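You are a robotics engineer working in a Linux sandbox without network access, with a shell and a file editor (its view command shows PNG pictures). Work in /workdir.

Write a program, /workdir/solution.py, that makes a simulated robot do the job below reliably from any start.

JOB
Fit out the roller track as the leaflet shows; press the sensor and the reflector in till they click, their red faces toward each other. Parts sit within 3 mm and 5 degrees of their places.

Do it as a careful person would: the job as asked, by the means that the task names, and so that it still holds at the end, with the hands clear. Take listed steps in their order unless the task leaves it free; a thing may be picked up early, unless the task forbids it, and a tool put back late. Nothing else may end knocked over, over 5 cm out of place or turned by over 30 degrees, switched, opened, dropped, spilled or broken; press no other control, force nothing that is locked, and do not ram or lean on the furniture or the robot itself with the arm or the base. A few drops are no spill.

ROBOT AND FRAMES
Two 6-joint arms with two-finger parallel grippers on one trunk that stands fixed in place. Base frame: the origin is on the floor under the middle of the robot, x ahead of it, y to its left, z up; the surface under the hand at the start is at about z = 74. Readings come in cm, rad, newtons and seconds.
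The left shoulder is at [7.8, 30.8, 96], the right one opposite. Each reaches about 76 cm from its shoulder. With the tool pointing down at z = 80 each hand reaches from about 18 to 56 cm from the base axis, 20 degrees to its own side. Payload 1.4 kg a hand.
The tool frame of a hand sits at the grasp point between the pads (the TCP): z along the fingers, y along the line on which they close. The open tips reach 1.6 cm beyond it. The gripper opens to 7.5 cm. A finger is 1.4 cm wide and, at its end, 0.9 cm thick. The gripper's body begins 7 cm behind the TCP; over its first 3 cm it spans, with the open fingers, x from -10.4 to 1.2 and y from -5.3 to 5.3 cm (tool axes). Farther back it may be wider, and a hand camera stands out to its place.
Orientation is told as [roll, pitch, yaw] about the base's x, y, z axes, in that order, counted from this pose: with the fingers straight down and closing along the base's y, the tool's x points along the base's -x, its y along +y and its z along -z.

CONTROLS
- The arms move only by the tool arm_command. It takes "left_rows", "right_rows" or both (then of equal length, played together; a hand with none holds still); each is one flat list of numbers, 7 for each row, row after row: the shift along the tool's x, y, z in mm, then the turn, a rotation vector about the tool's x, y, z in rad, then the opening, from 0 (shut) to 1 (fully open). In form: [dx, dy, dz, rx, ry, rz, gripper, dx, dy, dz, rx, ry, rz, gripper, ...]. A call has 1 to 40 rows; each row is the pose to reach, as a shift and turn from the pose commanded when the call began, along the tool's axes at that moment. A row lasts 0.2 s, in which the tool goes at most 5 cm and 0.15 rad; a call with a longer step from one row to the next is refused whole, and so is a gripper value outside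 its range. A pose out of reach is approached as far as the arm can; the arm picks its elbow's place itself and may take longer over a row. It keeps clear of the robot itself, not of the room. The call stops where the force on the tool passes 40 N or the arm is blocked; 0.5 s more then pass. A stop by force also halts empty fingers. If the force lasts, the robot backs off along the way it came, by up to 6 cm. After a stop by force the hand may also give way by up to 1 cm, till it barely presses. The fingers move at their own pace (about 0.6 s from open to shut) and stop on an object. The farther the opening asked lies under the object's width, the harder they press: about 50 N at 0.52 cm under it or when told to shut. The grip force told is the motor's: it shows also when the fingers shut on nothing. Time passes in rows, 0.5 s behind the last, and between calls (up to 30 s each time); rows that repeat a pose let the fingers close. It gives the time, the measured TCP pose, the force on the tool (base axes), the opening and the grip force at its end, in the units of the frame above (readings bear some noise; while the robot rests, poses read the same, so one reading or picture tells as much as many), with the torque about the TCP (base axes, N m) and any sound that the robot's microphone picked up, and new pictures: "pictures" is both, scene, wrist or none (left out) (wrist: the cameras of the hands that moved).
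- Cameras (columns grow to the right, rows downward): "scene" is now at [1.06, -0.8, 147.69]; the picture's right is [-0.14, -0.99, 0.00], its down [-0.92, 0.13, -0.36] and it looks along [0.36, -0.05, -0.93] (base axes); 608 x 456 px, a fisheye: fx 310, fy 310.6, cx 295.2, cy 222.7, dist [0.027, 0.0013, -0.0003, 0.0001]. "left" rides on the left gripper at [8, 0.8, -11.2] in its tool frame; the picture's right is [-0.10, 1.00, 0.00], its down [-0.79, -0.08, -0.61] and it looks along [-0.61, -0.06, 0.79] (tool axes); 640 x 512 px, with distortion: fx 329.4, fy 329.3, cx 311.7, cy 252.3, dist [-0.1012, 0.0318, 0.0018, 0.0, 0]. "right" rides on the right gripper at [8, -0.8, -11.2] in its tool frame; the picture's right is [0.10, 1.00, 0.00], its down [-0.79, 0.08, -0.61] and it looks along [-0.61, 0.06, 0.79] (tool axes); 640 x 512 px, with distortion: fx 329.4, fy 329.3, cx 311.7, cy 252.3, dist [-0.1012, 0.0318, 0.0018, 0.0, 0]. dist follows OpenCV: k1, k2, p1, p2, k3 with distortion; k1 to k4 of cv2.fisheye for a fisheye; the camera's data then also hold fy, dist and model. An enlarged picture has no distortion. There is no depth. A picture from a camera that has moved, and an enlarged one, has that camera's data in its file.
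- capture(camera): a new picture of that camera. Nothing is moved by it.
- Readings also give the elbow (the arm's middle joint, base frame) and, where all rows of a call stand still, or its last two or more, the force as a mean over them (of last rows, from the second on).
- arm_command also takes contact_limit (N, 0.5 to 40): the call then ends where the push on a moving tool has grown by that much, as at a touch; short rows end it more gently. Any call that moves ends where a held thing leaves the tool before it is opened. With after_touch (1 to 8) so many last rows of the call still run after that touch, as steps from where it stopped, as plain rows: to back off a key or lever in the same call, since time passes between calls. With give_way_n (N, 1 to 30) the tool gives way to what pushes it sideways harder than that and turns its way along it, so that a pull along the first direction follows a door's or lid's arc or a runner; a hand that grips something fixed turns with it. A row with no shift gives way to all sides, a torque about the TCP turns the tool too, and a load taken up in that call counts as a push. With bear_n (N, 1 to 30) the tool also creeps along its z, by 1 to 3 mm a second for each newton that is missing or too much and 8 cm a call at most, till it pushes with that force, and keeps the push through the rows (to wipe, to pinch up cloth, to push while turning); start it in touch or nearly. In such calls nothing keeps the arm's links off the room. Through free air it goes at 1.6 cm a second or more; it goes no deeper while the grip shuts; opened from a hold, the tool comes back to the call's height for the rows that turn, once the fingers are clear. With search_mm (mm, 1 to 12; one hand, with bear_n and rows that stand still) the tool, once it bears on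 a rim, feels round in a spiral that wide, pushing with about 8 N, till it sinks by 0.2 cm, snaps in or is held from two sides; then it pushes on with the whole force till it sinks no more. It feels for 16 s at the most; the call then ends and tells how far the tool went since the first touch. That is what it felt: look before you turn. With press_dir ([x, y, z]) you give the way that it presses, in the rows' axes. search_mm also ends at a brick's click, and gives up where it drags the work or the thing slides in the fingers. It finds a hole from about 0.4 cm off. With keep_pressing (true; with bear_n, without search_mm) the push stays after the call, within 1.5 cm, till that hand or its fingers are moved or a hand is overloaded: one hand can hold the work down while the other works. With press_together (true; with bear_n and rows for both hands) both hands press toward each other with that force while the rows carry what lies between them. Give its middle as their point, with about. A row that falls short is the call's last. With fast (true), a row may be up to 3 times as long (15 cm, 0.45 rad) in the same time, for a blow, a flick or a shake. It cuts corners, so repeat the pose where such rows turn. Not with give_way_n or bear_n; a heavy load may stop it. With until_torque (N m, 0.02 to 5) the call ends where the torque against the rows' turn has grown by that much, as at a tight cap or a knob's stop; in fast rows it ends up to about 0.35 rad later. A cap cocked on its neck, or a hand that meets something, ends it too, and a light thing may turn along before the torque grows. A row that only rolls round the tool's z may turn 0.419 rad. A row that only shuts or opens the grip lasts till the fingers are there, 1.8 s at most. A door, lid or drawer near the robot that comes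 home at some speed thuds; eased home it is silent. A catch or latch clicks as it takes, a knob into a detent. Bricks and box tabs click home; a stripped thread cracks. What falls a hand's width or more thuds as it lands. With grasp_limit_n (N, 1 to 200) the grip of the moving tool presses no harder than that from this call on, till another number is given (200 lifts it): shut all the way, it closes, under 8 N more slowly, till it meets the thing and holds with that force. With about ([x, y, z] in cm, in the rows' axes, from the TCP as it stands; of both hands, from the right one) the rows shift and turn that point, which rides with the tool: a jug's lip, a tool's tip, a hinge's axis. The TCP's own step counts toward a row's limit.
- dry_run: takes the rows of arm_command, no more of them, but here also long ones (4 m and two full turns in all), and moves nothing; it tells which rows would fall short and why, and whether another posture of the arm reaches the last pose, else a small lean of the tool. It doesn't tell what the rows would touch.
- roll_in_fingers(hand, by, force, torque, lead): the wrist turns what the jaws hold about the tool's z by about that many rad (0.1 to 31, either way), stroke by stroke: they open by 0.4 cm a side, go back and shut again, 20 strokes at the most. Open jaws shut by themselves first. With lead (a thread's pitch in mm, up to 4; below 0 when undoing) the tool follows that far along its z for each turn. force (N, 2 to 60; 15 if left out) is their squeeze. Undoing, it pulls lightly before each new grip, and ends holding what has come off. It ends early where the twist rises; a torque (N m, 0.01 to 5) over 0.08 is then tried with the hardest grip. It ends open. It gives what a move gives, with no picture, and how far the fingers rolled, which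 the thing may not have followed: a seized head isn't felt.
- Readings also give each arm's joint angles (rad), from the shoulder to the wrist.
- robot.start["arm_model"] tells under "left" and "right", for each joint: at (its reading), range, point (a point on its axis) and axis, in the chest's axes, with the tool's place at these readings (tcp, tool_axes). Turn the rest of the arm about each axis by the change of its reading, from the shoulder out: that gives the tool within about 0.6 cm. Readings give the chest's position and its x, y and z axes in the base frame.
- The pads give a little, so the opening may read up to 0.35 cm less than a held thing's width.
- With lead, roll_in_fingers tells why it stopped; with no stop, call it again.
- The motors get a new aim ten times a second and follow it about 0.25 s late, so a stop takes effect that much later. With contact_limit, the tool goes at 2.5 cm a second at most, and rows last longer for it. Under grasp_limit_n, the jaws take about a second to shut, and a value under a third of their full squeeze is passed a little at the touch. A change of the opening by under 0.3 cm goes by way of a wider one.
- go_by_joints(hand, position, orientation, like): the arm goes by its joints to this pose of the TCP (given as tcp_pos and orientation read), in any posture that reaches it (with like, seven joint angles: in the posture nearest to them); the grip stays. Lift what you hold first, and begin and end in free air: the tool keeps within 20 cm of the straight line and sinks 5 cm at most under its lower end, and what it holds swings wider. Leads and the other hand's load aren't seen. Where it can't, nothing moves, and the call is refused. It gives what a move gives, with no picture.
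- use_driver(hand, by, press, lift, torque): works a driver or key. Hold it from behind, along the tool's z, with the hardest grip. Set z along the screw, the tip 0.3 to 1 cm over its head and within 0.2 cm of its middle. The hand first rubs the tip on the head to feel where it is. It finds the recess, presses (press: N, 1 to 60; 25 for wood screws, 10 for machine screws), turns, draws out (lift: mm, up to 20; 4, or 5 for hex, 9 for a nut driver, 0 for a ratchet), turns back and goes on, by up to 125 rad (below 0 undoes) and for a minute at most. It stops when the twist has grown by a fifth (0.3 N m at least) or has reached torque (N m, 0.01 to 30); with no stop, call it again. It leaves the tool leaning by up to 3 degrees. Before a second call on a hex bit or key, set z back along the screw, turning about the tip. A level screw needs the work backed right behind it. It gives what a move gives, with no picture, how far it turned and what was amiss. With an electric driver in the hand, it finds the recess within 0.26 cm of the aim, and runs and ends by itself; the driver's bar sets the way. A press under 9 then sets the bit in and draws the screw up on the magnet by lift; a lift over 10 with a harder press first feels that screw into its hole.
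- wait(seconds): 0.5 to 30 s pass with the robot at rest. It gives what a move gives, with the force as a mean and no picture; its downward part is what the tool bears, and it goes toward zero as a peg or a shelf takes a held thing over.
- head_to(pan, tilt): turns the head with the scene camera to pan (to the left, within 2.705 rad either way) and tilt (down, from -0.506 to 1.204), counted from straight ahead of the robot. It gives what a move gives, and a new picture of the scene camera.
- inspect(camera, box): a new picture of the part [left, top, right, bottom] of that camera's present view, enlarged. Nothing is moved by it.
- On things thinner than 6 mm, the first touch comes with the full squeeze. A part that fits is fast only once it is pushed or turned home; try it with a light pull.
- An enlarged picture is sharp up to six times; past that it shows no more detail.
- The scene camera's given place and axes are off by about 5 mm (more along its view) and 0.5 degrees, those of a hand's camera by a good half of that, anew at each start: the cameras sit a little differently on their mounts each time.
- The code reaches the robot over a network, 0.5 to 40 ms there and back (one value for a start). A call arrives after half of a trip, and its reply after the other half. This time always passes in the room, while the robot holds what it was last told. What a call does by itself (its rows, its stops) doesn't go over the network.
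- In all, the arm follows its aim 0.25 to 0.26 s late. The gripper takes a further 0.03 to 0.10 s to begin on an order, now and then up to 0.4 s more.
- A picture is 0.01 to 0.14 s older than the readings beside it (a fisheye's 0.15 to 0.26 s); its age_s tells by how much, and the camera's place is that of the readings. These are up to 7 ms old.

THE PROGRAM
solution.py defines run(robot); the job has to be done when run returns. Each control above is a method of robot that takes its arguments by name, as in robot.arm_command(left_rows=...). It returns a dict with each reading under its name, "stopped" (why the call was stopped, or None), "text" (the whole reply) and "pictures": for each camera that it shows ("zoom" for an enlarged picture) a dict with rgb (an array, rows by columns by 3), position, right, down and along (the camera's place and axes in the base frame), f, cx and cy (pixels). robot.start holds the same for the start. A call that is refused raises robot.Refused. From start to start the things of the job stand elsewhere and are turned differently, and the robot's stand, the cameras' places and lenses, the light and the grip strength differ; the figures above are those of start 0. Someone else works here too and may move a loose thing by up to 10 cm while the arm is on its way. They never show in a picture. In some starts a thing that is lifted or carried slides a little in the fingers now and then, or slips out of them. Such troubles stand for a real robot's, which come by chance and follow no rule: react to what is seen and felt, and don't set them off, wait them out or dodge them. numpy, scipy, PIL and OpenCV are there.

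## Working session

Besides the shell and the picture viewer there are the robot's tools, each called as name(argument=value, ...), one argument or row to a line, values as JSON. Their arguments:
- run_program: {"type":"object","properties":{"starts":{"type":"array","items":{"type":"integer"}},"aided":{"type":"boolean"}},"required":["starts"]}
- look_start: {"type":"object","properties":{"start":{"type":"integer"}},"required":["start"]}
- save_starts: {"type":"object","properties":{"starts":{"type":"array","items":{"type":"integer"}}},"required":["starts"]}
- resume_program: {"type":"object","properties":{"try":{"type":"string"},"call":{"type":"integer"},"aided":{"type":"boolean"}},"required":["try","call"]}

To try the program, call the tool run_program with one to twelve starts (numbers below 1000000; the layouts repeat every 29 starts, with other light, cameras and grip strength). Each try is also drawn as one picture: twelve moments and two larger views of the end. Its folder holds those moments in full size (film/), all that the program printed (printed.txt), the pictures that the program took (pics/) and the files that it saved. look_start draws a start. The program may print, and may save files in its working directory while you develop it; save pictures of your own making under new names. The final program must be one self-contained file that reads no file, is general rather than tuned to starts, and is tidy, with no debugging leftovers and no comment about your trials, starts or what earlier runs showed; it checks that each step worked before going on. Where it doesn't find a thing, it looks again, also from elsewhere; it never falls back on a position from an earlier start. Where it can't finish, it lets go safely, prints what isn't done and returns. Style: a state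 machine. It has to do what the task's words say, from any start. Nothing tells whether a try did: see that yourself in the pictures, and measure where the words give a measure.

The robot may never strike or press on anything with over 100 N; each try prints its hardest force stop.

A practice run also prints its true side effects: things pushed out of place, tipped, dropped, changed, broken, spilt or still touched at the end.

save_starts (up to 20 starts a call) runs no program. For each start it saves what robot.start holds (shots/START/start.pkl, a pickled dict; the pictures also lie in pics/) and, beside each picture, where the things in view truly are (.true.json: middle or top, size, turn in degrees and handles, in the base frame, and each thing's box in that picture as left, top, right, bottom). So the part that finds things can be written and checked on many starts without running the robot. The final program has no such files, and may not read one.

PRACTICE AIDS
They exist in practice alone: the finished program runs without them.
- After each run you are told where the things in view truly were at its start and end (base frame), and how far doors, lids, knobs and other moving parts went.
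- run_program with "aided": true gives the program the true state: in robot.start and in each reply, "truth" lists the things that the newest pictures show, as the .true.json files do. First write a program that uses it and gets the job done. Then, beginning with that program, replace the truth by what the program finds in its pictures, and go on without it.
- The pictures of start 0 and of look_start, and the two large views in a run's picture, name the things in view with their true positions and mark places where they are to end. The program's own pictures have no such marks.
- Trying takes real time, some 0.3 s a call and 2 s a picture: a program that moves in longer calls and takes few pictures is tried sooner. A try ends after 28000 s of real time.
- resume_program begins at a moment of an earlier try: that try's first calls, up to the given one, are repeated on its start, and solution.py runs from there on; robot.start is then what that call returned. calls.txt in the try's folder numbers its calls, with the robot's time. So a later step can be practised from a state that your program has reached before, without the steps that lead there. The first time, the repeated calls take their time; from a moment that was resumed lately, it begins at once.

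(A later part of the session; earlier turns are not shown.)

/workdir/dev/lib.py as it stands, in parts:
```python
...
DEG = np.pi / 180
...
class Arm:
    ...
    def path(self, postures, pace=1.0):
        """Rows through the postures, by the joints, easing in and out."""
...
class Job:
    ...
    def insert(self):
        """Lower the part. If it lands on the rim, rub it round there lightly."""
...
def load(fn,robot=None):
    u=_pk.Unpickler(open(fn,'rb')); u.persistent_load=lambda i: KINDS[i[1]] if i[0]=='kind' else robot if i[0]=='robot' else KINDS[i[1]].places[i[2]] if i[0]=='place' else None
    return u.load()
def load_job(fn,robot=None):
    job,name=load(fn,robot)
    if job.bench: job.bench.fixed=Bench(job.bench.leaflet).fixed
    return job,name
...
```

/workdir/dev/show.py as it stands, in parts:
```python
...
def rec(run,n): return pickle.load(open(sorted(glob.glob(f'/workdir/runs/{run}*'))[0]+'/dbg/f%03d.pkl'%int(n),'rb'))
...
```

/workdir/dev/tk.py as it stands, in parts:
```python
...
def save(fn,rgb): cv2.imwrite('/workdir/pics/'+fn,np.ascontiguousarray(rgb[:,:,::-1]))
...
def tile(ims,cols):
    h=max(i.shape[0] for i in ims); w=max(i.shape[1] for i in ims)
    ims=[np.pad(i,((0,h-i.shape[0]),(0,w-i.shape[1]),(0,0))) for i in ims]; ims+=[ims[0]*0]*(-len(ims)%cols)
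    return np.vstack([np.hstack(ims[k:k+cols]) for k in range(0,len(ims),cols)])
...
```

```bash
cd /workdir/dev; python show.py 024_start8 178 179 180 181 182 183 185 186 188 -s490; cat ../src/40_arm.py ../src/45_head.py
```

```text
# -------------------------------------------------------------------------------------- arms

FULL_OPENING = 7.5
JOINTS = [0, 1, 3, 4, 5, 6]


class Dropped(Exception):
    """The part has left the fingers."""


def subdivided(postures, count):
    return np.vstack([np.linspace(a, b, count, endpoint=False) for a, b in zip(postures, postures[1:])] + [postures[-1]])


class Chain:
    """Forward and inverse kinematics of one arm in the base frame, for many postures at once."""

    def __init__(self, start, side):
        model = start["arm_model"][side]
        chest = pose(start["chest position"], Rotation.from_matrix(np.transpose(start["chest axes"])).as_matrix())
        self.zero, self.limits = np.array(model["at"])[JOINTS], np.array(model["range"])[JOINTS].T
        self.points = place(chest, np.array(model["point"])[JOINTS])
        self.axes = unit(np.array(model["axis"])[JOINTS] @ chest[:3, :3].T)
        self.tool = chest @ pose(model["tcp"], Rotation.from_matrix(np.transpose(model["tool_axes"])).as_matrix())

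    def links(self, joints):
        """How each link lies, compared with the posture in which the model is given."""
        spins = turn(((joints - self.zero)[..., None] * self.axes).reshape(-1, 3)).reshape(joints.shape + (3, 3))
        steps = pose(self.points - (spins @ self.points[..., None])[..., 0], spins)
        return list(itertools.accumulate(np.moveaxis(steps, -3, 0), np.matmul))

    def forward(self, joints):
        return self.links(joints)[-1] @ self.tool

    def jacobian(self, joints):
        links = np.array(self.links(joints))
        axes = (links[:, :3, :3] @ self.axes[..., None])[..., 0]
        levers = (links[-1] @ self.tool)[:3, 3] - place(links, self.points[:, None])[:, 0]
        return np.c_[np.cross(axes, levers), axes].T

    def backward(self, goals):
        """Joint angles for the goals, and for each whether it is reached."""
        joints, _ = self.estimate(goals)
        return self.estimate(goals @ inverse(self.forward(joints)) @ goals)

    def estimate(self, goals):
        """The closed solution: the arm lies in an upright plane, whose points are complex numbers here."""
        hub, normal, pitch_axis, roll_axis = self.points[0], self.axes[1], self.axes[4], self.axes[5]
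        outward = np.cross(normal, Z)
        wrist = self.points[5] + roll_axis * (roll_axis @ (self.points[4] - self.points[5]))
        motion = goals @ inverse(self.tool)
        reach = place(motion, wrist[None])[..., 0, :] - hub
        swing = angle_about(Z, wrist - hub, reach)
        back = turn(-np.multiply.outer(swing, Z))
        hand, plane = back @ motion[..., :3, :3], outward + 1j * Z
        tilt = angle_about(normal, np.cross(normal, roll_axis), np.cross(normal, hand @ roll_axis))
        shoulder, elbow, joint = (self.points[1:4] - hub) @ plane
        line = (back @ reach[..., None])[..., 0] @ plane - np.exp(-1j * tilt) * ((wrist - hub) @ plane - joint) - shoulder
        upper, fore = elbow - shoulder, joint - elbow
        cosine = (np.abs(line) ** 2 - abs(upper) ** 2 - abs(fore) ** 2) / (2 * abs(upper * fore))
        bend = np.arccos(np.clip(cosine, -1, 1)) - np.angle(upper / fore)
        lift = np.angle((upper + fore * np.exp(-1j * bend)) / line)
        hand = turn(-np.multiply.outer(tilt, normal)) @ hand
        lean = angle_about(pitch_axis, roll_axis, hand @ roll_axis)
        roll = angle_about(roll_axis, pitch_axis, turn(-np.multiply.outer(lean, pitch_axis)) @ hand @ pitch_axis)
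        joints = self.zero + np.stack([swing * np.sign(self.axes[0, 2]), lift, bend, tilt - lift - bend, lean, roll], -1)
        return (joints + np.pi) % (2 * np.pi) - np.pi, np.abs(cosine) < 1


class Arm:
    """One arm with its gripper and camera, working in the world frame.

    The joints' readings are off by some degrees. These offsets, and the base's place, are
    learnt from pictures of the track. `aim` is the posture commanded, `held` the pose of the
    gripped part in the tool frame.
    """

    ERROR_SPREAD = np.r_[np.array([1.0, 1.2, 1.5, 3.5, 2.0, 2.5]) * DEG, 0.7, 0.7, 0.3, np.full(3, 0.3 * DEG)]
    PLAY = spread(0.12, 0.3)
    PARKED = np.array([-1.6, 0.05, 1.7, 1.35, np.pi / 2, 0.0])

    def __init__(self, robot, side):
        self.robot, self.side, self.chain = robot, side, Chain(robot.start, side)
        self.take_readings(robot.start)
        self.aim, self.opening, self.heard = self.joints, FULL_OPENING, ""
        self.held = None
        self.mount = inverse(self.chain.forward(self.joints)) @ camera_pose(robot.start["pictures"][side])
        self.mount_spread = levered(spread(0.3, 0.25), -self.mount[:3, 3])
        self.base, self.trim, self.tint, self.sightings = np.eye(4), np.eye(4), (1, 1, 1), []
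        self.errors, self.error_spread = np.zeros(12), np.diag(self.ERROR_SPREAD**2)

    def reading(self, name):
        return self.reply[f"{self.side}_{name}"]

    def take_readings(self, reply):
        """The joints' readings are rounded coarsely, so the angles are taken from the tool's pose."""
        self.reply = reply
        tool = pose(self.reading("tcp_pos"), Rotation.from_euler("xyz", self.reading("orientation")).as_matrix() @ TOOL_DOWN)
        self.joints = self.chain.backward(tool)[0]

    @property
    def tool(self):
        return self.tool_at(self.joints)

    @property
    def shoulder(self):
        return place(self.base, self.chain.points)[0]

    def tool_at(self, joints):
        return self.trim @ nudged(self.base, self.errors[6:]) @ self.chain.forward(joints + self.errors[:6])

    def sensitivity(self, joints):
        """How the tool's pose changes with the twelve errors."""
        tool, jacobian = self.chain.forward(joints + self.errors[:6]), self.chain.jacobian(joints + self.errors[:6])
        carried = np.eye(6)
        carried[:3, 3:] = np.cross(np.eye(3), self.base[:3, :3] @ tool[:3, 3]).T
        return np.c_[np.kron(np.eye(2), self.base[:3, :3]) @ jacobian, carried]

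    def doubt(self):
        """Covariance of the tool's present pose."""
        change = self.sensitivity(self.joints)
        return change @ self.error_spread @ change.T + self.PLAY

    def learn(self, tool, covariance):
        """Take in where the tool was seen to be at the present readings."""
        self.trim = np.eye(4)
        self.sightings.append((self.joints, tool, np.linalg.inv(covariance + self.PLAY)))
        for _ in range(3):
            firmness, pull = np.diag(self.ERROR_SPREAD**-2), -self.errors / self.ERROR_SPREAD**2
            for joints, seen, weight in self.sightings:
                change, miss = self.sensitivity(joints), gap(seen, self.tool_at(joints))
                weight = weight / (1 + miss @ weight @ miss / 30)**0.5
                firmness, pull = firmness + change.T @ weight @ change, pull + change.T @ weight @ miss
            self.error_spread = np.linalg.inv(firmness)
            self.errors = self.errors + self.error_spread @ pull

    def anchor(self, tool):
        """Make the present readings stand for this pose."""
        self.trim = tool @ inverse(self.tool) @ self.trim

    def solve(self, tools):
        """Readings that put the tool at these poses, and how far (rad) they keep from any limit."""
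        joints, reached = self.chain.backward(inverse(self.trim @ nudged(self.base, self.errors[6:])) @ tools)
        joints = joints - self.errors[:6]
        room = np.minimum(joints - self.chain.limits[0], self.chain.limits[1] - joints)
        room[..., 2] = 0.7 * (room[..., 2] - 0.36)
        return joints, np.where(reached, room.min(-1), -1.0)

    def play(self, path):
        """Run through a list of postures, one a row. Tells whether the arm got through."""
        for first in range(0, len(path), 40):
            piece = np.asarray(path[first:first + 40])
            steps = inverse(self.chain.forward(self.aim)) @ self.chain.forward(piece)
            rows = np.c_[10 * steps[:, :3, 3], turn_vector(steps[:, :3, :3]), np.full(len(piece), self.opening / FULL_OPENING)]
            self.take_readings(self.robot.arm_command(**{f"{self.side}_rows": rows.ravel().tolist()}))
            LOG.call(self, piece, {})  # DEV
            self.heard += " ".join(re.findall("heard:.*", self.reply["text"]))
            halted = bool(self.reply["stopped"]) or "out of reach" in self.reply["text"]
            self.aim = self.joints if halted else piece[-1]
            if self.held is not None and self.reading("width") < 0.25:
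                self.held = None
                raise Dropped
            if halted:
                return False
        return True

    def path(self, postures, pace=1.0):
        """Rows through the postures, by the joints, easing in and out."""
        fine = subdivided(postures, 24)
        tools = self.chain.forward(fine)
        steps = gap(tools[1:], tools[:-1])
        effort = np.maximum(np.linalg.norm(steps[:, :3], axis=1) / 4.2, np.linalg.norm(steps[:, 3:], axis=1) / 0.125)
        effort = np.r_[0, np.cumsum(np.maximum(effort, np.abs(np.diff(fine, axis=0)).max(1) / 0.15) + 1e-9)] / pace
        count = int(effort[-1]) + 3
        speeds = np.minimum(1, (np.minimum(np.arange(count), np.arange(count)[::-1]) + 1) / 3)
        marks = np.cumsum(speeds) / speeds.sum() * effort[-1]
        return np.stack([np.interp(marks, effort, column) for column in fine.T], -1)

    def aims(self, steps):
        """Postures that lie by these small steps (world axes) from the one commanded."""
        return self.solve(nudged(self.tool_at(self.aim), steps))[0]

    def shift(self, step, pace=0.6):
        """Move the command along a straight line, by at most `pace` a row."""
        count = int(max(np.linalg.norm(step[:3]), 12 * np.linalg.norm(step[3:])) / pace) + 1
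        return self.play(self.aims(np.outer(np.arange(1, count + 1) / count, step)))

    def glide(self, tool, pace=0.6):
        return self.shift(gap(tool, self.tool), pace)

    def rise(self, height, pace=0.4):
        return self.shift(np.r_[height * Z, 0, 0, 0], pace)

    def lag(self):
        """The step from where the tool is to where it is told to be."""
        return gap(self.tool_at(self.aim), self.tool)

    def lower(self, tool, stride=0.25, way=Z):
        """Go down to a pose by short steps, each of which also mends the sideways error.

        The joints stick and slip, so this is more exact than corrections at rest.
        Tells whether the tool got there or is held up.
        """
        for _ in range(30):
            miss = gap(tool, self.tool)
            ahead = -miss[:3] @ way
            if ahead < 0.12:
                return True
            step = 0.6 * miss
            step[:3] += way * (0.6 * ahead - min(ahead, stride))
            if self.lag()[:3] @ way < -0.75 or not self.shift(step, stride / 5):
                break
        return False

    def wiggle(self, radius, turns=5):
        """Circle round in a widening spiral and back to the middle."""
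        share = np.arange(1, 7 * turns + 5) / (7 * turns)
        angles, radii = 2 * np.pi * turns * share, radius * np.interp(share, [0, 1, share[-1]], [0.2, 1, 0])
        return self.play(self.aims(np.c_[radii * np.cos(angles), radii * np.sin(angles), np.zeros((len(share), 4))]))

    def set_opening(self, width):
        self.opening = float(np.clip(width, 0, FULL_OPENING))
        self.play([self.aim] * 4)

    def look(self):
        picture = self.robot.capture(camera=self.side)["pictures"][self.side]
        return View(picture, self.tool @ self.mount, self.tint)

    def hand(self):
        """The gripper, as something that blocks the sight."""
        return self.tool, finger_solids(self.reading("width")) + [PALM]

    def find_mount(self, view):
        """Refine the camera's place on the gripper from the outline of the open fingers."""
        fingers = Shape(finger_solids(self.reading("width"), 3), step=0.15)
        view.camera = self.mount
        view.nearness = view.void.copy()
        view.nearness[int(view.centre[1] + 0.2 * view.f):] = 9
        found = fit_widely(view, fingers, np.eye(4), self.mount_spread)
        if found.edges > 0.3:
            self.mount = inverse(found.pose) @ self.mount
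            self.mount_spread = found.covariance + spread(0.03, 0.05)
        LOG.fit("mount", view, fingers, found)  # DEV
        view.camera = self.tool @ self.mount



class Head:
    """The scene camera."""

    def __init__(self, robot):
        self.robot, self.base, self.wide, self.tint = robot, np.eye(4), None, None

    @property
    def camera(self):
        return self.base @ camera_pose(self.wide)

    def point(self, pan, tilt):
        self.wide = self.robot.head_to(pan=pan, tilt=tilt)["pictures"]["scene"]
        return View(self.wide, self.camera)

    def enlarge(self, corners):
        """An enlarged picture of the space between these corners."""
        pixels = lens(self.wide, local(self.camera, corners))
        window = np.clip([pixels.min(0), pixels.max(0)], 0, np.array(self.wide["rgb"].shape[1::-1]) - 1)
        return self.robot.inspect(camera="scene", box=window.astype(int).ravel().tolist())["pictures"]["zoom"]

    def find_track(self, view):
        """The track's pose in the base frame, or None. The head then works in the world frame."""
        spots, headings = lattice(span(25, 62, 0.6), span(-28, 28, 0.6), [BENCH_HEIGHT]), span(-15, 15, 3) * DEG
        doubt = spread([1, 1, 0.8], [0.5, 0.5, 2])
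        starts = search(view, TRACK, spots, turn(np.outer(headings, Z)), 3, step=0.6)
        rough = max((fit(view, TRACK, start, doubt, (8, 5, 3, 2, 2)) for start in starts), key=lambda found: found.merit).pose
        view = View(self.enlarge(place(rough, box(12, 22, (0, 7)))), self.camera)
        found = fit_widely(view, TRACK, rough, spread([0.4, 0.4, 0.6], [0.5, 0.5, 1]))
        LOG.fit("track", view, TRACK, found)  # DEV
        if found.edges < 0.45:
            return None
        self.base = inverse(found.pose)
        return pose((*found.pose[:2, 3], BENCH_HEIGHT), turn(Z * turn_vector(found.pose[:3, :3])))

    def find_leaflet(self):
        """The pose of the leaflet that stands behind the track, or None."""
        view = View(self.enlarge(box((10, 32), 24, (0, 27))), self.camera).block([(np.eye(4), TRACK_BULK)])
        spots, headings = lattice(span(9, 22, 0.4), span(-8, 8, 0.4), [0]), span(-8, 8, 1) * DEG
        starts = search(view, LEAFLET, spots, turn(np.outer(headings, Z)), 4, step=0.8)
        doubt = spread([1, 1, 0.05], [0.1, 0.1, 2])
        found = max((fit(view, LEAFLET, start, doubt, (12, 8, 5, 3, 2)) for start in starts), key=lambda found: found.merit)
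        LOG.fit("leaflet", view, LEAFLET, found)  # DEV
        return found.pose if found.edges > 0.3 else None

    def overview(self, things):
        """A sharp view of the whole bench, put together from enlarged pieces."""
        pieces = [self.enlarge(box(12, 14, (0, 2)) + middle) for middle in lattice([-6, 14], [-35, -11, 13, 37], [0])]
        view = View(mosaic(self.wide, pieces), self.camera).block(things)
        found = fit_widely(view, FIXTURES, np.eye(4), spread(0.3, 0.4), count=3)
        if found.edges > 0.3:
            self.base = inverse(found.pose) @ self.base
        view.camera = self.camera
        view.tint = self.tint = view.measure_tint(view.tint) if self.tint is None else self.tint
        return view
```

View /workdir/pics/show.png

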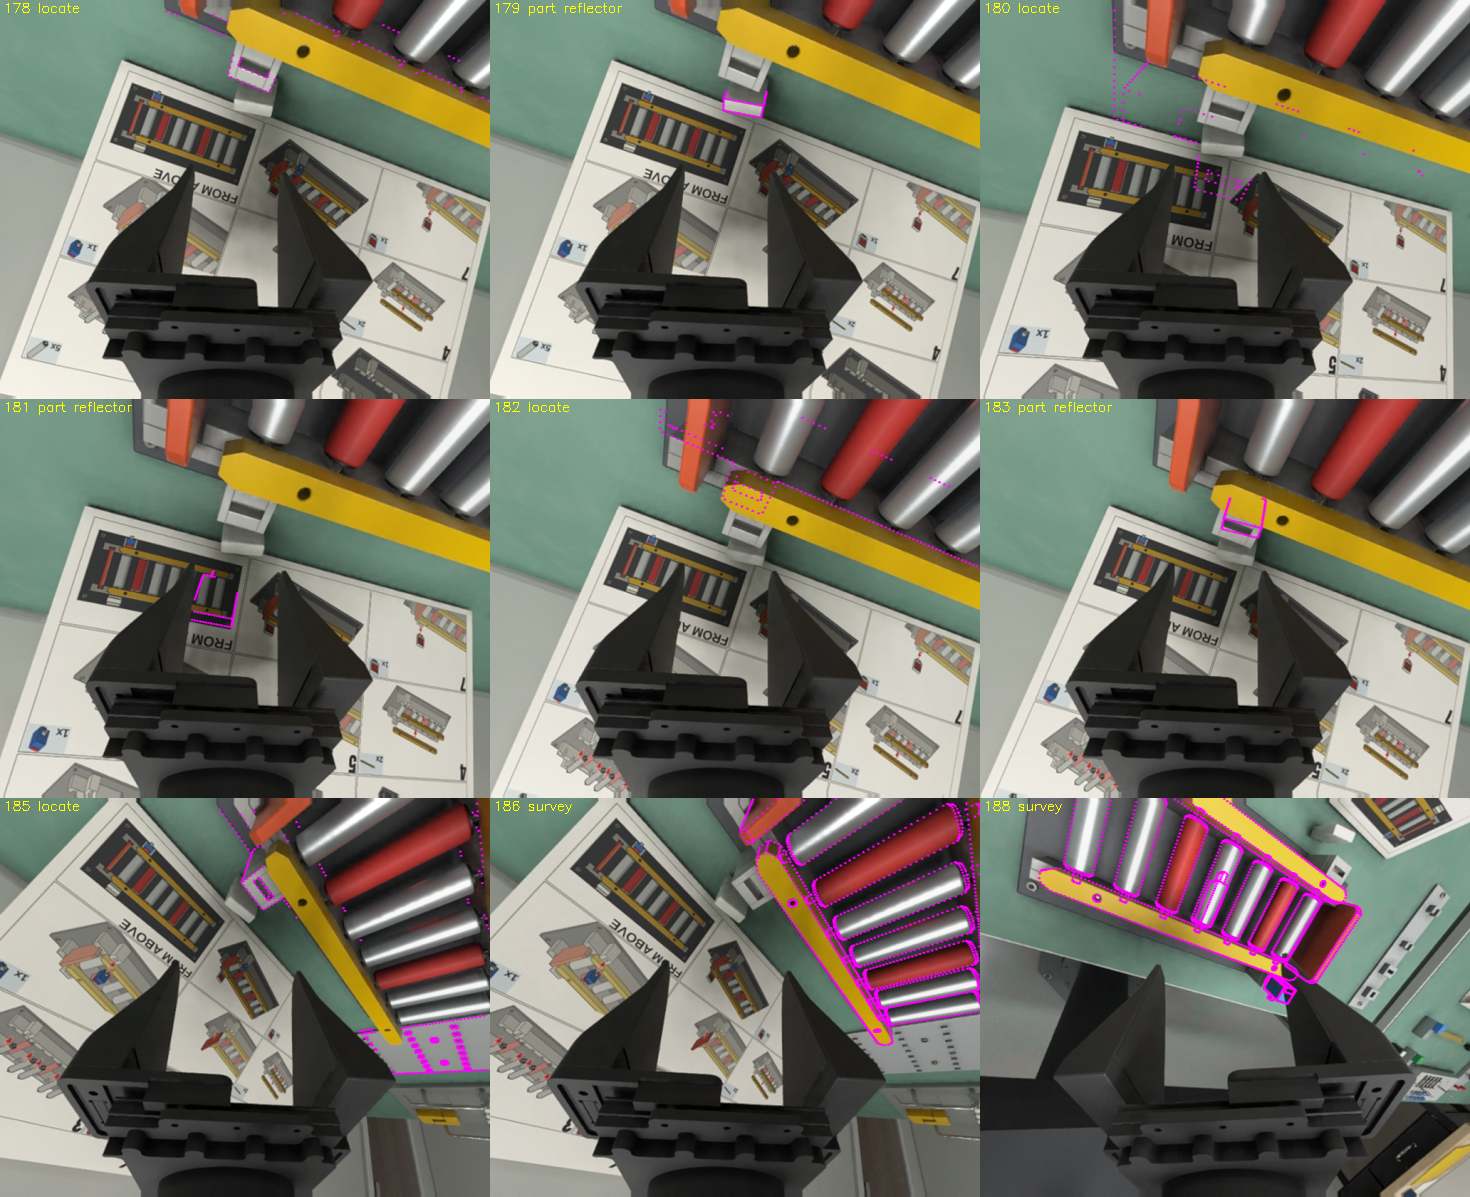

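```bash
cd /workdir/dev; cat ../src/devlog.py | head -66; cat > /tmp/q.py <<'E'
import sys; sys.path.insert(0,'/workdir/dev')
from tk import *
from show import rec
for n in (176,178,180,182,185):
    d=rec('024_start8',n); c=d['camera']; print(n,c[:3,3].round(2),c[:3,2].round(3),c[:3,0].round(3))
E
python /tmp/q.py; grep -n "^53[0-9]\|^ *53[0-9]" ../runs/024_start8/calls.txt | cut -c1-260; ls ../runs/024_start8/pics | tail -30
```

```text
import pickle as _pk, time as _tm, os as _os, io as _io
class _Robot:
    def __init__(s,r): s._r=r; s.start=r.start; s.Refused=r.Refused
    def __getattr__(s,n):
        f=getattr(s._r,n)
        def g(**k):
            out=f(**k); LOG.calls+=1; LOG.t=out.get('t',LOG.t)
            if out.get('truth'): LOG.truth=out['truth']
            if n=='capture': LOG.pic=list(out['pictures'].values())[0]
            return out
        return g
def _pid(o):
    if isinstance(o,Kind): return ('kind',KINDS.index(o))
    if isinstance(o,_Robot): return ('robot',)
    if isinstance(o,Relief): return ('none',)
    if isinstance(o,np.ndarray):
        if o.shape==(4,4):
            for i,k in enumerate(KINDS):
                for j,g in enumerate(k.places):
                    if g is o: return ('place',i,j)
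        if o.size>100000 and o.dtype!=np.uint8: return ('none',)
def dump(obj,fn):
    p=_pk.Pickler(open(fn,'wb')); p.persistent_id=_pid; p.dump(obj)
def load(fn,robot=None):
    u=_pk.Unpickler(open(fn,'rb')); u.persistent_load=lambda i: KINDS[i[1]] if i[0]=='kind' else robot if i[0]=='robot' else KINDS[i[1]].places[i[2]] if i[0]=='place' else None
    return u.load()
def load_job(fn,robot=None):
    job,name=load(fn,robot)
    if job.bench: job.bench.fixed=Bench(job.bench.leaflet).fixed
    return job,name
def _f(v,n=2): return '['+' '.join('%.*f'%(n,x) for x in np.ravel(v))+']'
class _Log:
    skip=(); on=False; calls=0; t=0; truth=None; n=0; pic=None; job=None
    def begin(s,robot):
        s.on=True; s.f=open('log.txt','w'); s.t0=_tm.time(); _os.makedirs('dbg',exist_ok=True); s.calls=0; s.n=0; return _Robot(robot)
    def w(s,x):
        if s.on: s.f.write(x+'\n'); s.f.flush()
        elif getattr(s,'echo',0): print(x)
    def state(s,job,st):
        s.job=job; s.w('== %s call %d t %.0f real %.0f'%(st.__name__,s.calls,s.t,_tm.time()-s.t0))
        dump((job,st.__name__),'dbg/s%04d_%s.pkl'%(s.calls,st.__name__))
    def call(s,arm,piece,o):
        r=arm.reply; x=[l for l in r['text'].split('\n') if not any(l.startswith(k) for k in('t:','left joints allow','right joints allow','left_','right_','chest','head ','truth','pictures'))]
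        s.w('  c%d %s n%d %s at%s lag%s w%.2f F%s %s'%(s.calls,arm.side[0],len(piece),{k:v for k,v in o.items() if k!='press_dir'} or '',_f(arm.tool[:3,3]),_f(gap(arm.tool_at(piece[-1]),arm.tool)[:3]),arm.reading('width'),_f(arm.reading('contact_force'),0),' / '.join(x)[:300]))
        if s.on: _pk.dump((s.calls,arm.side,piece[-1],arm.joints,arm.reading('contact_force'),arm.reading('wrist_torque')),open('dbg/calls.pkl','ab'))
    def note(s,name,v):
        v=np.array(v,float)
        s.w('  # %s %s'%(name,_f(v[:3])+_f(v[3:]/DEG,1) if v.shape==(6,) else _f(v)))
    def text(s,*a):
        if a[-1]!='moves': s.w('  # '+' '.join(map(str,a)))
    def move(s,m):
        t=m.source@m.grip; u=m.target@m.grip
        g=m.grip; d=(m.part.kind.middle[2]-g[2,3])/g[2,2]
        s.w('  MOVE %s %s from %s to %s%s cost %.1f tilt %d/%d spin %d pad %s depth %.2f gap %.2f/%.2f'%(m.part.kind.name,m.arm.side,_f(m.part.middle,1),_f(m.target[:3,3],1),' ASIDE'*(m.seat is None),m.cost,np.arccos(min(1,-t[2,2]))/DEG,np.arccos(min(1,-u[2,2]))/DEG,np.arcsin(m.source[2,1])/DEG,_f((g[:3,3]+d*g[:3,2])[:2],1),d,m.gap,m.release_gap))
    def fit(s,name,v,sh,f):
        s.n+=1; s.w('  f%03d %s e%.2f p%.2f s%.2f at%s%s sd%s'%(s.n,name,f.edges,f.paint,f.share,_f(f.pose[:3,3]),_f(turn_vector(f.pose[:3,:3])/DEG,1),_f(np.sqrt(np.diag(f.covariance))[:3],3)))
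        if s.on:
            i=sh.edges_seen(local(f.pose,v.eye)); P=place(f.pose,sh.points[i]); P=P[v.shows(P)]
            _pk.dump(dict(name=name,jpg=cv2.imencode('.png',v.rgb)[1] if v.rgb.shape[1]<800 else cv2.imencode('.jpg',v.rgb)[1],uv=v.project(P)[0],camera=v.camera,f=v.f,centre=v.centre,tint=v.tint,pose=f.pose,
                near=cv2.imencode('.png',np.clip(v.nearness*1000,0,65535).astype(np.uint16))[1],truth=s.truth),open('dbg/f%03d.pkl'%s.n,'wb'))
    def parts(s,name,v,parts):
        s.n+=1; s.w('  f%03d %s '%(s.n,name)+'; '.join('%s %s m%.2f'%(p.kind.name[:3],_f(p.middle,1),p.merit) for p in parts if p.seat is None))
        if s.on:
            uv=[np.zeros((0,2))]+[v.project(place(p.pose,p.kind.shape.points[p.kind.shape.edges_seen(local(p.pose,v.eye))]))[0] for p in parts]
            _pk.dump(dict(name=name,jpg=cv2.imencode('.jpg',v.rgb,[1,97])[1],uv=np.vstack(uv),camera=v.camera,f=v.f,centre=v.centre,tint=v.tint,pose=None,near=cv2.imencode('.png',np.clip(v.nearness*1000,0,65535).astype(np.uint16))[1],truth=s.truth),open('dbg/f%03d.pkl'%s.n,'wb'))
LOG=_Log()
176 [-15.49 -11.36  25.15] [ 0.6   0.06 -0.8 ] [-0.1   0.99 -0.  ]
178 [ -0.08 -10.9   20.16] [ 0.81  0.12 -0.57] [-0.28  0.94 -0.2 ]
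180 [ -0.2  -13.21  16.3 ] [ 0.66  0.19 -0.73] [-0.3   0.95 -0.03]
182 [ -0.06 -11.36  19.86] [ 0.81  0.12 -0.57] [-0.28  0.94 -0.2 ]
185 [ -0.13 -17.08  23.13] [ 0.62  0.54 -0.57] [-0.74  0.64 -0.2 ]
530:530 1075.3 s arm_command
531:531 1075.3 s capture
532:532 1080.0 s arm_command
533:533 1080.0 s capture
534:534 1082.7 s arm_command
535:535 1082.7 s capture
536:536 1087.0 s arm_command
537:537 1088.3 s arm_command
538:538 1088.4 s capture
539:539 1094.0 s arm_command
634_zoom.json
634_zoom.png
635_zoom.json
635_zoom.png
636_zoom.json
636_zoom.png
637_zoom.json
637_zoom.png
639_left.json
639_left.png
641_scene.json
641_scene.png
642_zoom.json
642_zoom.png
643_zoom.json
643_zoom.png
644_zoom.json
644_zoom.png
645_zoom.json
645_zoom.png
646_zoom.json
646_zoom.png
647_zoom.json
647_zoom.png
648_zoom.json
648_zoom.png
649_zoom.json
649_zoom.png
651_left.json
651_left.png
```

```bash
cd /workdir/runs/024_start8; ls pics | grep json | sed -n '1,400p' | tr '\n' ' ' | tail -c 1500; echo; for f in $(ls pics/5[5-7]*_right.json); do echo $f $(cat $f | tr -d ' \n' | cut -c1-330); done
```

```text
.json 313_right.json 315_scene.json 316_zoom.json 317_zoom.json 318_zoom.json 319_zoom.json 320_zoom.json 321_zoom.json 322_zoom.json 323_zoom.json 325_right.json 328_right.json 332_right.json 334_right.json 347_right.json 352_right.json 373_right.json 377_right.json 379_right.json 381_right.json 396_scene.json 397_zoom.json 398_zoom.json 399_zoom.json 400_zoom.json 401_zoom.json 402_zoom.json 403_zoom.json 404_zoom.json 406_right.json 409_right.json 411_right.json 413_right.json 427_right.json 430_right.json 445_right.json 449_right.json 451_right.json 453_right.json 467_right.json 471_right.json 485_right.json 489_right.json 492_right.json 494_right.json 508_right.json 513_right.json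 539_right.json 543_right.json 545_right.json 547_right.json 562_right.json 565_right.json 577_right.json 581_right.json 584_right.json 586_right.json 589_right.json 591_scene.json 592_zoom.json 593_zoom.json 594_zoom.json 595_zoom.json 596_zoom.json 597_zoom.json 598_zoom.json 599_zoom.json 601_right.json 604_left.json 608_right.json 610_right.json 612_right.json 614_right.json 617_scene.json 618_zoom.json 619_zoom.json 620_zoom.json 621_zoom.json 622_zoom.json 623_zoom.json 624_zoom.json 625_zoom.json 627_right.json 629_scene.json 630_zoom.json 631_zoom.json 632_zoom.json 633_zoom.json 634_zoom.json 635_zoom.json 636_zoom.json 637_zoom.json 639_left.json 641_scene.json 642_zoom.json 643_zoom.json 644_zoom.json 645_zoom.json 646_zoom.json 647_zoom.json 648_zoom.json 649_zoom.json 651_left.json 
pics/562_right.json {"position":[30.26,-17.95,97.38],"right":[-0.1109,0.9935,-0.0238],"down":[0.8132,0.1044,0.5724],"along":[0.5712,0.0442,-0.8196],"f":329.4,"cx":311.7,"cy":252.3,"fy":329.3,"dist":[-0.1012,0.0318,0.0018,0.0,0],"model":"radial","age_s":0.039}
pics/565_right.json {"position":[30.29,-17.92,96.5],"right":[-0.1178,0.9927,-0.0273],"down":[0.8277,0.1133,0.5495],"along":[0.5486,0.0421,-0.835],"f":329.4,"cx":311.7,"cy":252.3,"fy":329.3,"dist":[-0.1012,0.0318,0.0018,0.0,0],"model":"radial","age_s":0.05}
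pics/577_right.json {"position":[30.3,-17.96,94.48],"right":[-0.1173,0.9929,-0.0216],"down":[0.8251,0.1094,0.5543],"along":[0.5527,0.0472,-0.832],"f":329.4,"cx":311.7,"cy":252.3,"fy":329.3,"dist":[-0.1012,0.0318,0.0018,0.0,0],"model":"radial","age_s":0.051}
```

```bash
cd /workdir/runs/024_start8; for n in 581 584 586 589 601; do f=pics/${n}_right.json; echo $f $(cat $f | tr -d ' \n' | sed 's/"f".*"radial"//' | cut -c1-330); done; cd /workdir/dev; cat > /tmp/q.py <<'E'
import sys; sys.path.insert(0,'/workdir/dev')
from tk import *
from show import rec
ims=[]
for n,m in ((584,178),(586,180),(589,182)):
    a=cv2.imread('/workdir/runs/024_start8/pics/%d_right.png'%n)[...,::-1]; ims.append(cv2.resize(a,(480,384)))
f=open('/workdir/runs/024_start8/dbg/calls.pkl','rb')
while 1:
    try: c=pickle.load(f)
    except EOFError: break
    if 529<=c[0]<=539: print(c[0],c[1],(c[2]/DEG).round(1),(c[3]/DEG).round(1),c[4],c[5])
job,_=load_job('/workdir/runs/024_start8/dbg/s0533_grasp.pkl')
print(job.arms[1].chain.limits/DEG, job.arms[1].errors[:6]/DEG, job.bench.leaflet)
save('show.png',tile(ims,3))
E
python /tmp/q.py
```

```text
pics/581_right.json {"position":[30.32,-17.96,99.41],"right":[-0.1186,0.9926,-0.0244],"down":[0.8294,0.1126,0.5471],"along":[0.5459,0.0446,-0.8367],,"age_s":0.035}
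pics/584_right.json {"position":[45.77,-17.48,94.31],"right":[-0.3012,0.9289,-0.2157],"down":[0.5572,0.355,0.7506],"along":[0.7738,0.1059,-0.6246],,"age_s":0.037}
pics/586_right.json {"position":[45.76,-19.63,90.5],"right":[-0.32,0.9469,-0.0341],"down":[0.7196,0.2662,0.6412],"along":[0.6162,0.1806,-0.7666],,"age_s":0.037}
pics/589_right.json {"position":[45.74,-17.95,94.01],"right":[-0.3028,0.9279,-0.2173],"down":[0.5569,0.3573,0.7499],"along":[0.7734,0.1061,-0.6249],,"age_s":0.033}
pics/601_right.json {"position":[45.72,-23.39,97.2],"right":[-0.7591,0.6256,-0.1801],"down":[0.2939,0.5763,0.7625],"along":[0.5808,0.526,-0.6213],,"age_s":0.037}
529 right [19.6 35.3 94.8 54.4 90.2 18.5] [19.6 35.1 94.8 54.4 90.3 18.4] [0.5, -0.8, 0.9] [-0.02, 0.01, 0.03]
530 right [19.5 31.1 88.2 65.1 90.2 18.4] [19.6 31.5 88.8 64.5 90.3 18.5] [-0.4, -0.4, -1.1] [0.02, -0.05, 0.03]
532 right [ 18.7  64.8  35.1  68.3 102.7   3.7] [ 19.   64.7  33.7  68.9 102.3   3.9] [-4.7, -2.4, 1.0] [0.04, -0.01, 0.04]
534 right [15.  80.7 14.2 82.  91.5  1.9] [15.2 79.8 16.5 81.6 91.8  2.1] [3.4, 1.5, -1.5] [-0.06, 0.11, -0.04]
536 right [14.3 68.3 25.5 83.1 91.4  1.2] [14.2 68.2 27.6 80.8 91.5  1.5] [5.4, 1.6, -2.8] [0.05, -0.06, -0.07]
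537 right [ 18.7  64.8  35.1  68.3 102.7   3.7] [ 18.5  63.6  36.6  67.  102.3   3.4] [-4.9, -2.0, -0.1] [0.07, -0.03, 0.01]
539 right [-91.7   2.9  97.4  77.3  90.    0. ] [-91.4   3.2  97.3  76.9  90.1  -0. ] [1.1, -2.1, 0.8] [-0.06, 0.02, -0.03]
[[-148.  -88.    2.  -88.    2. -118.]
 [ 173.  118.  175.   88.  178.  118.]] [-0.03  0.9  -0.42 -3.24 -0.86  1.17] [[ 1.    0.   -0.   14.51]
 [-0.    1.    0.   -1.24]
 [ 0.   -0.    1.    0.03]
 [ 0.    0.    0.    1.  ]]
```

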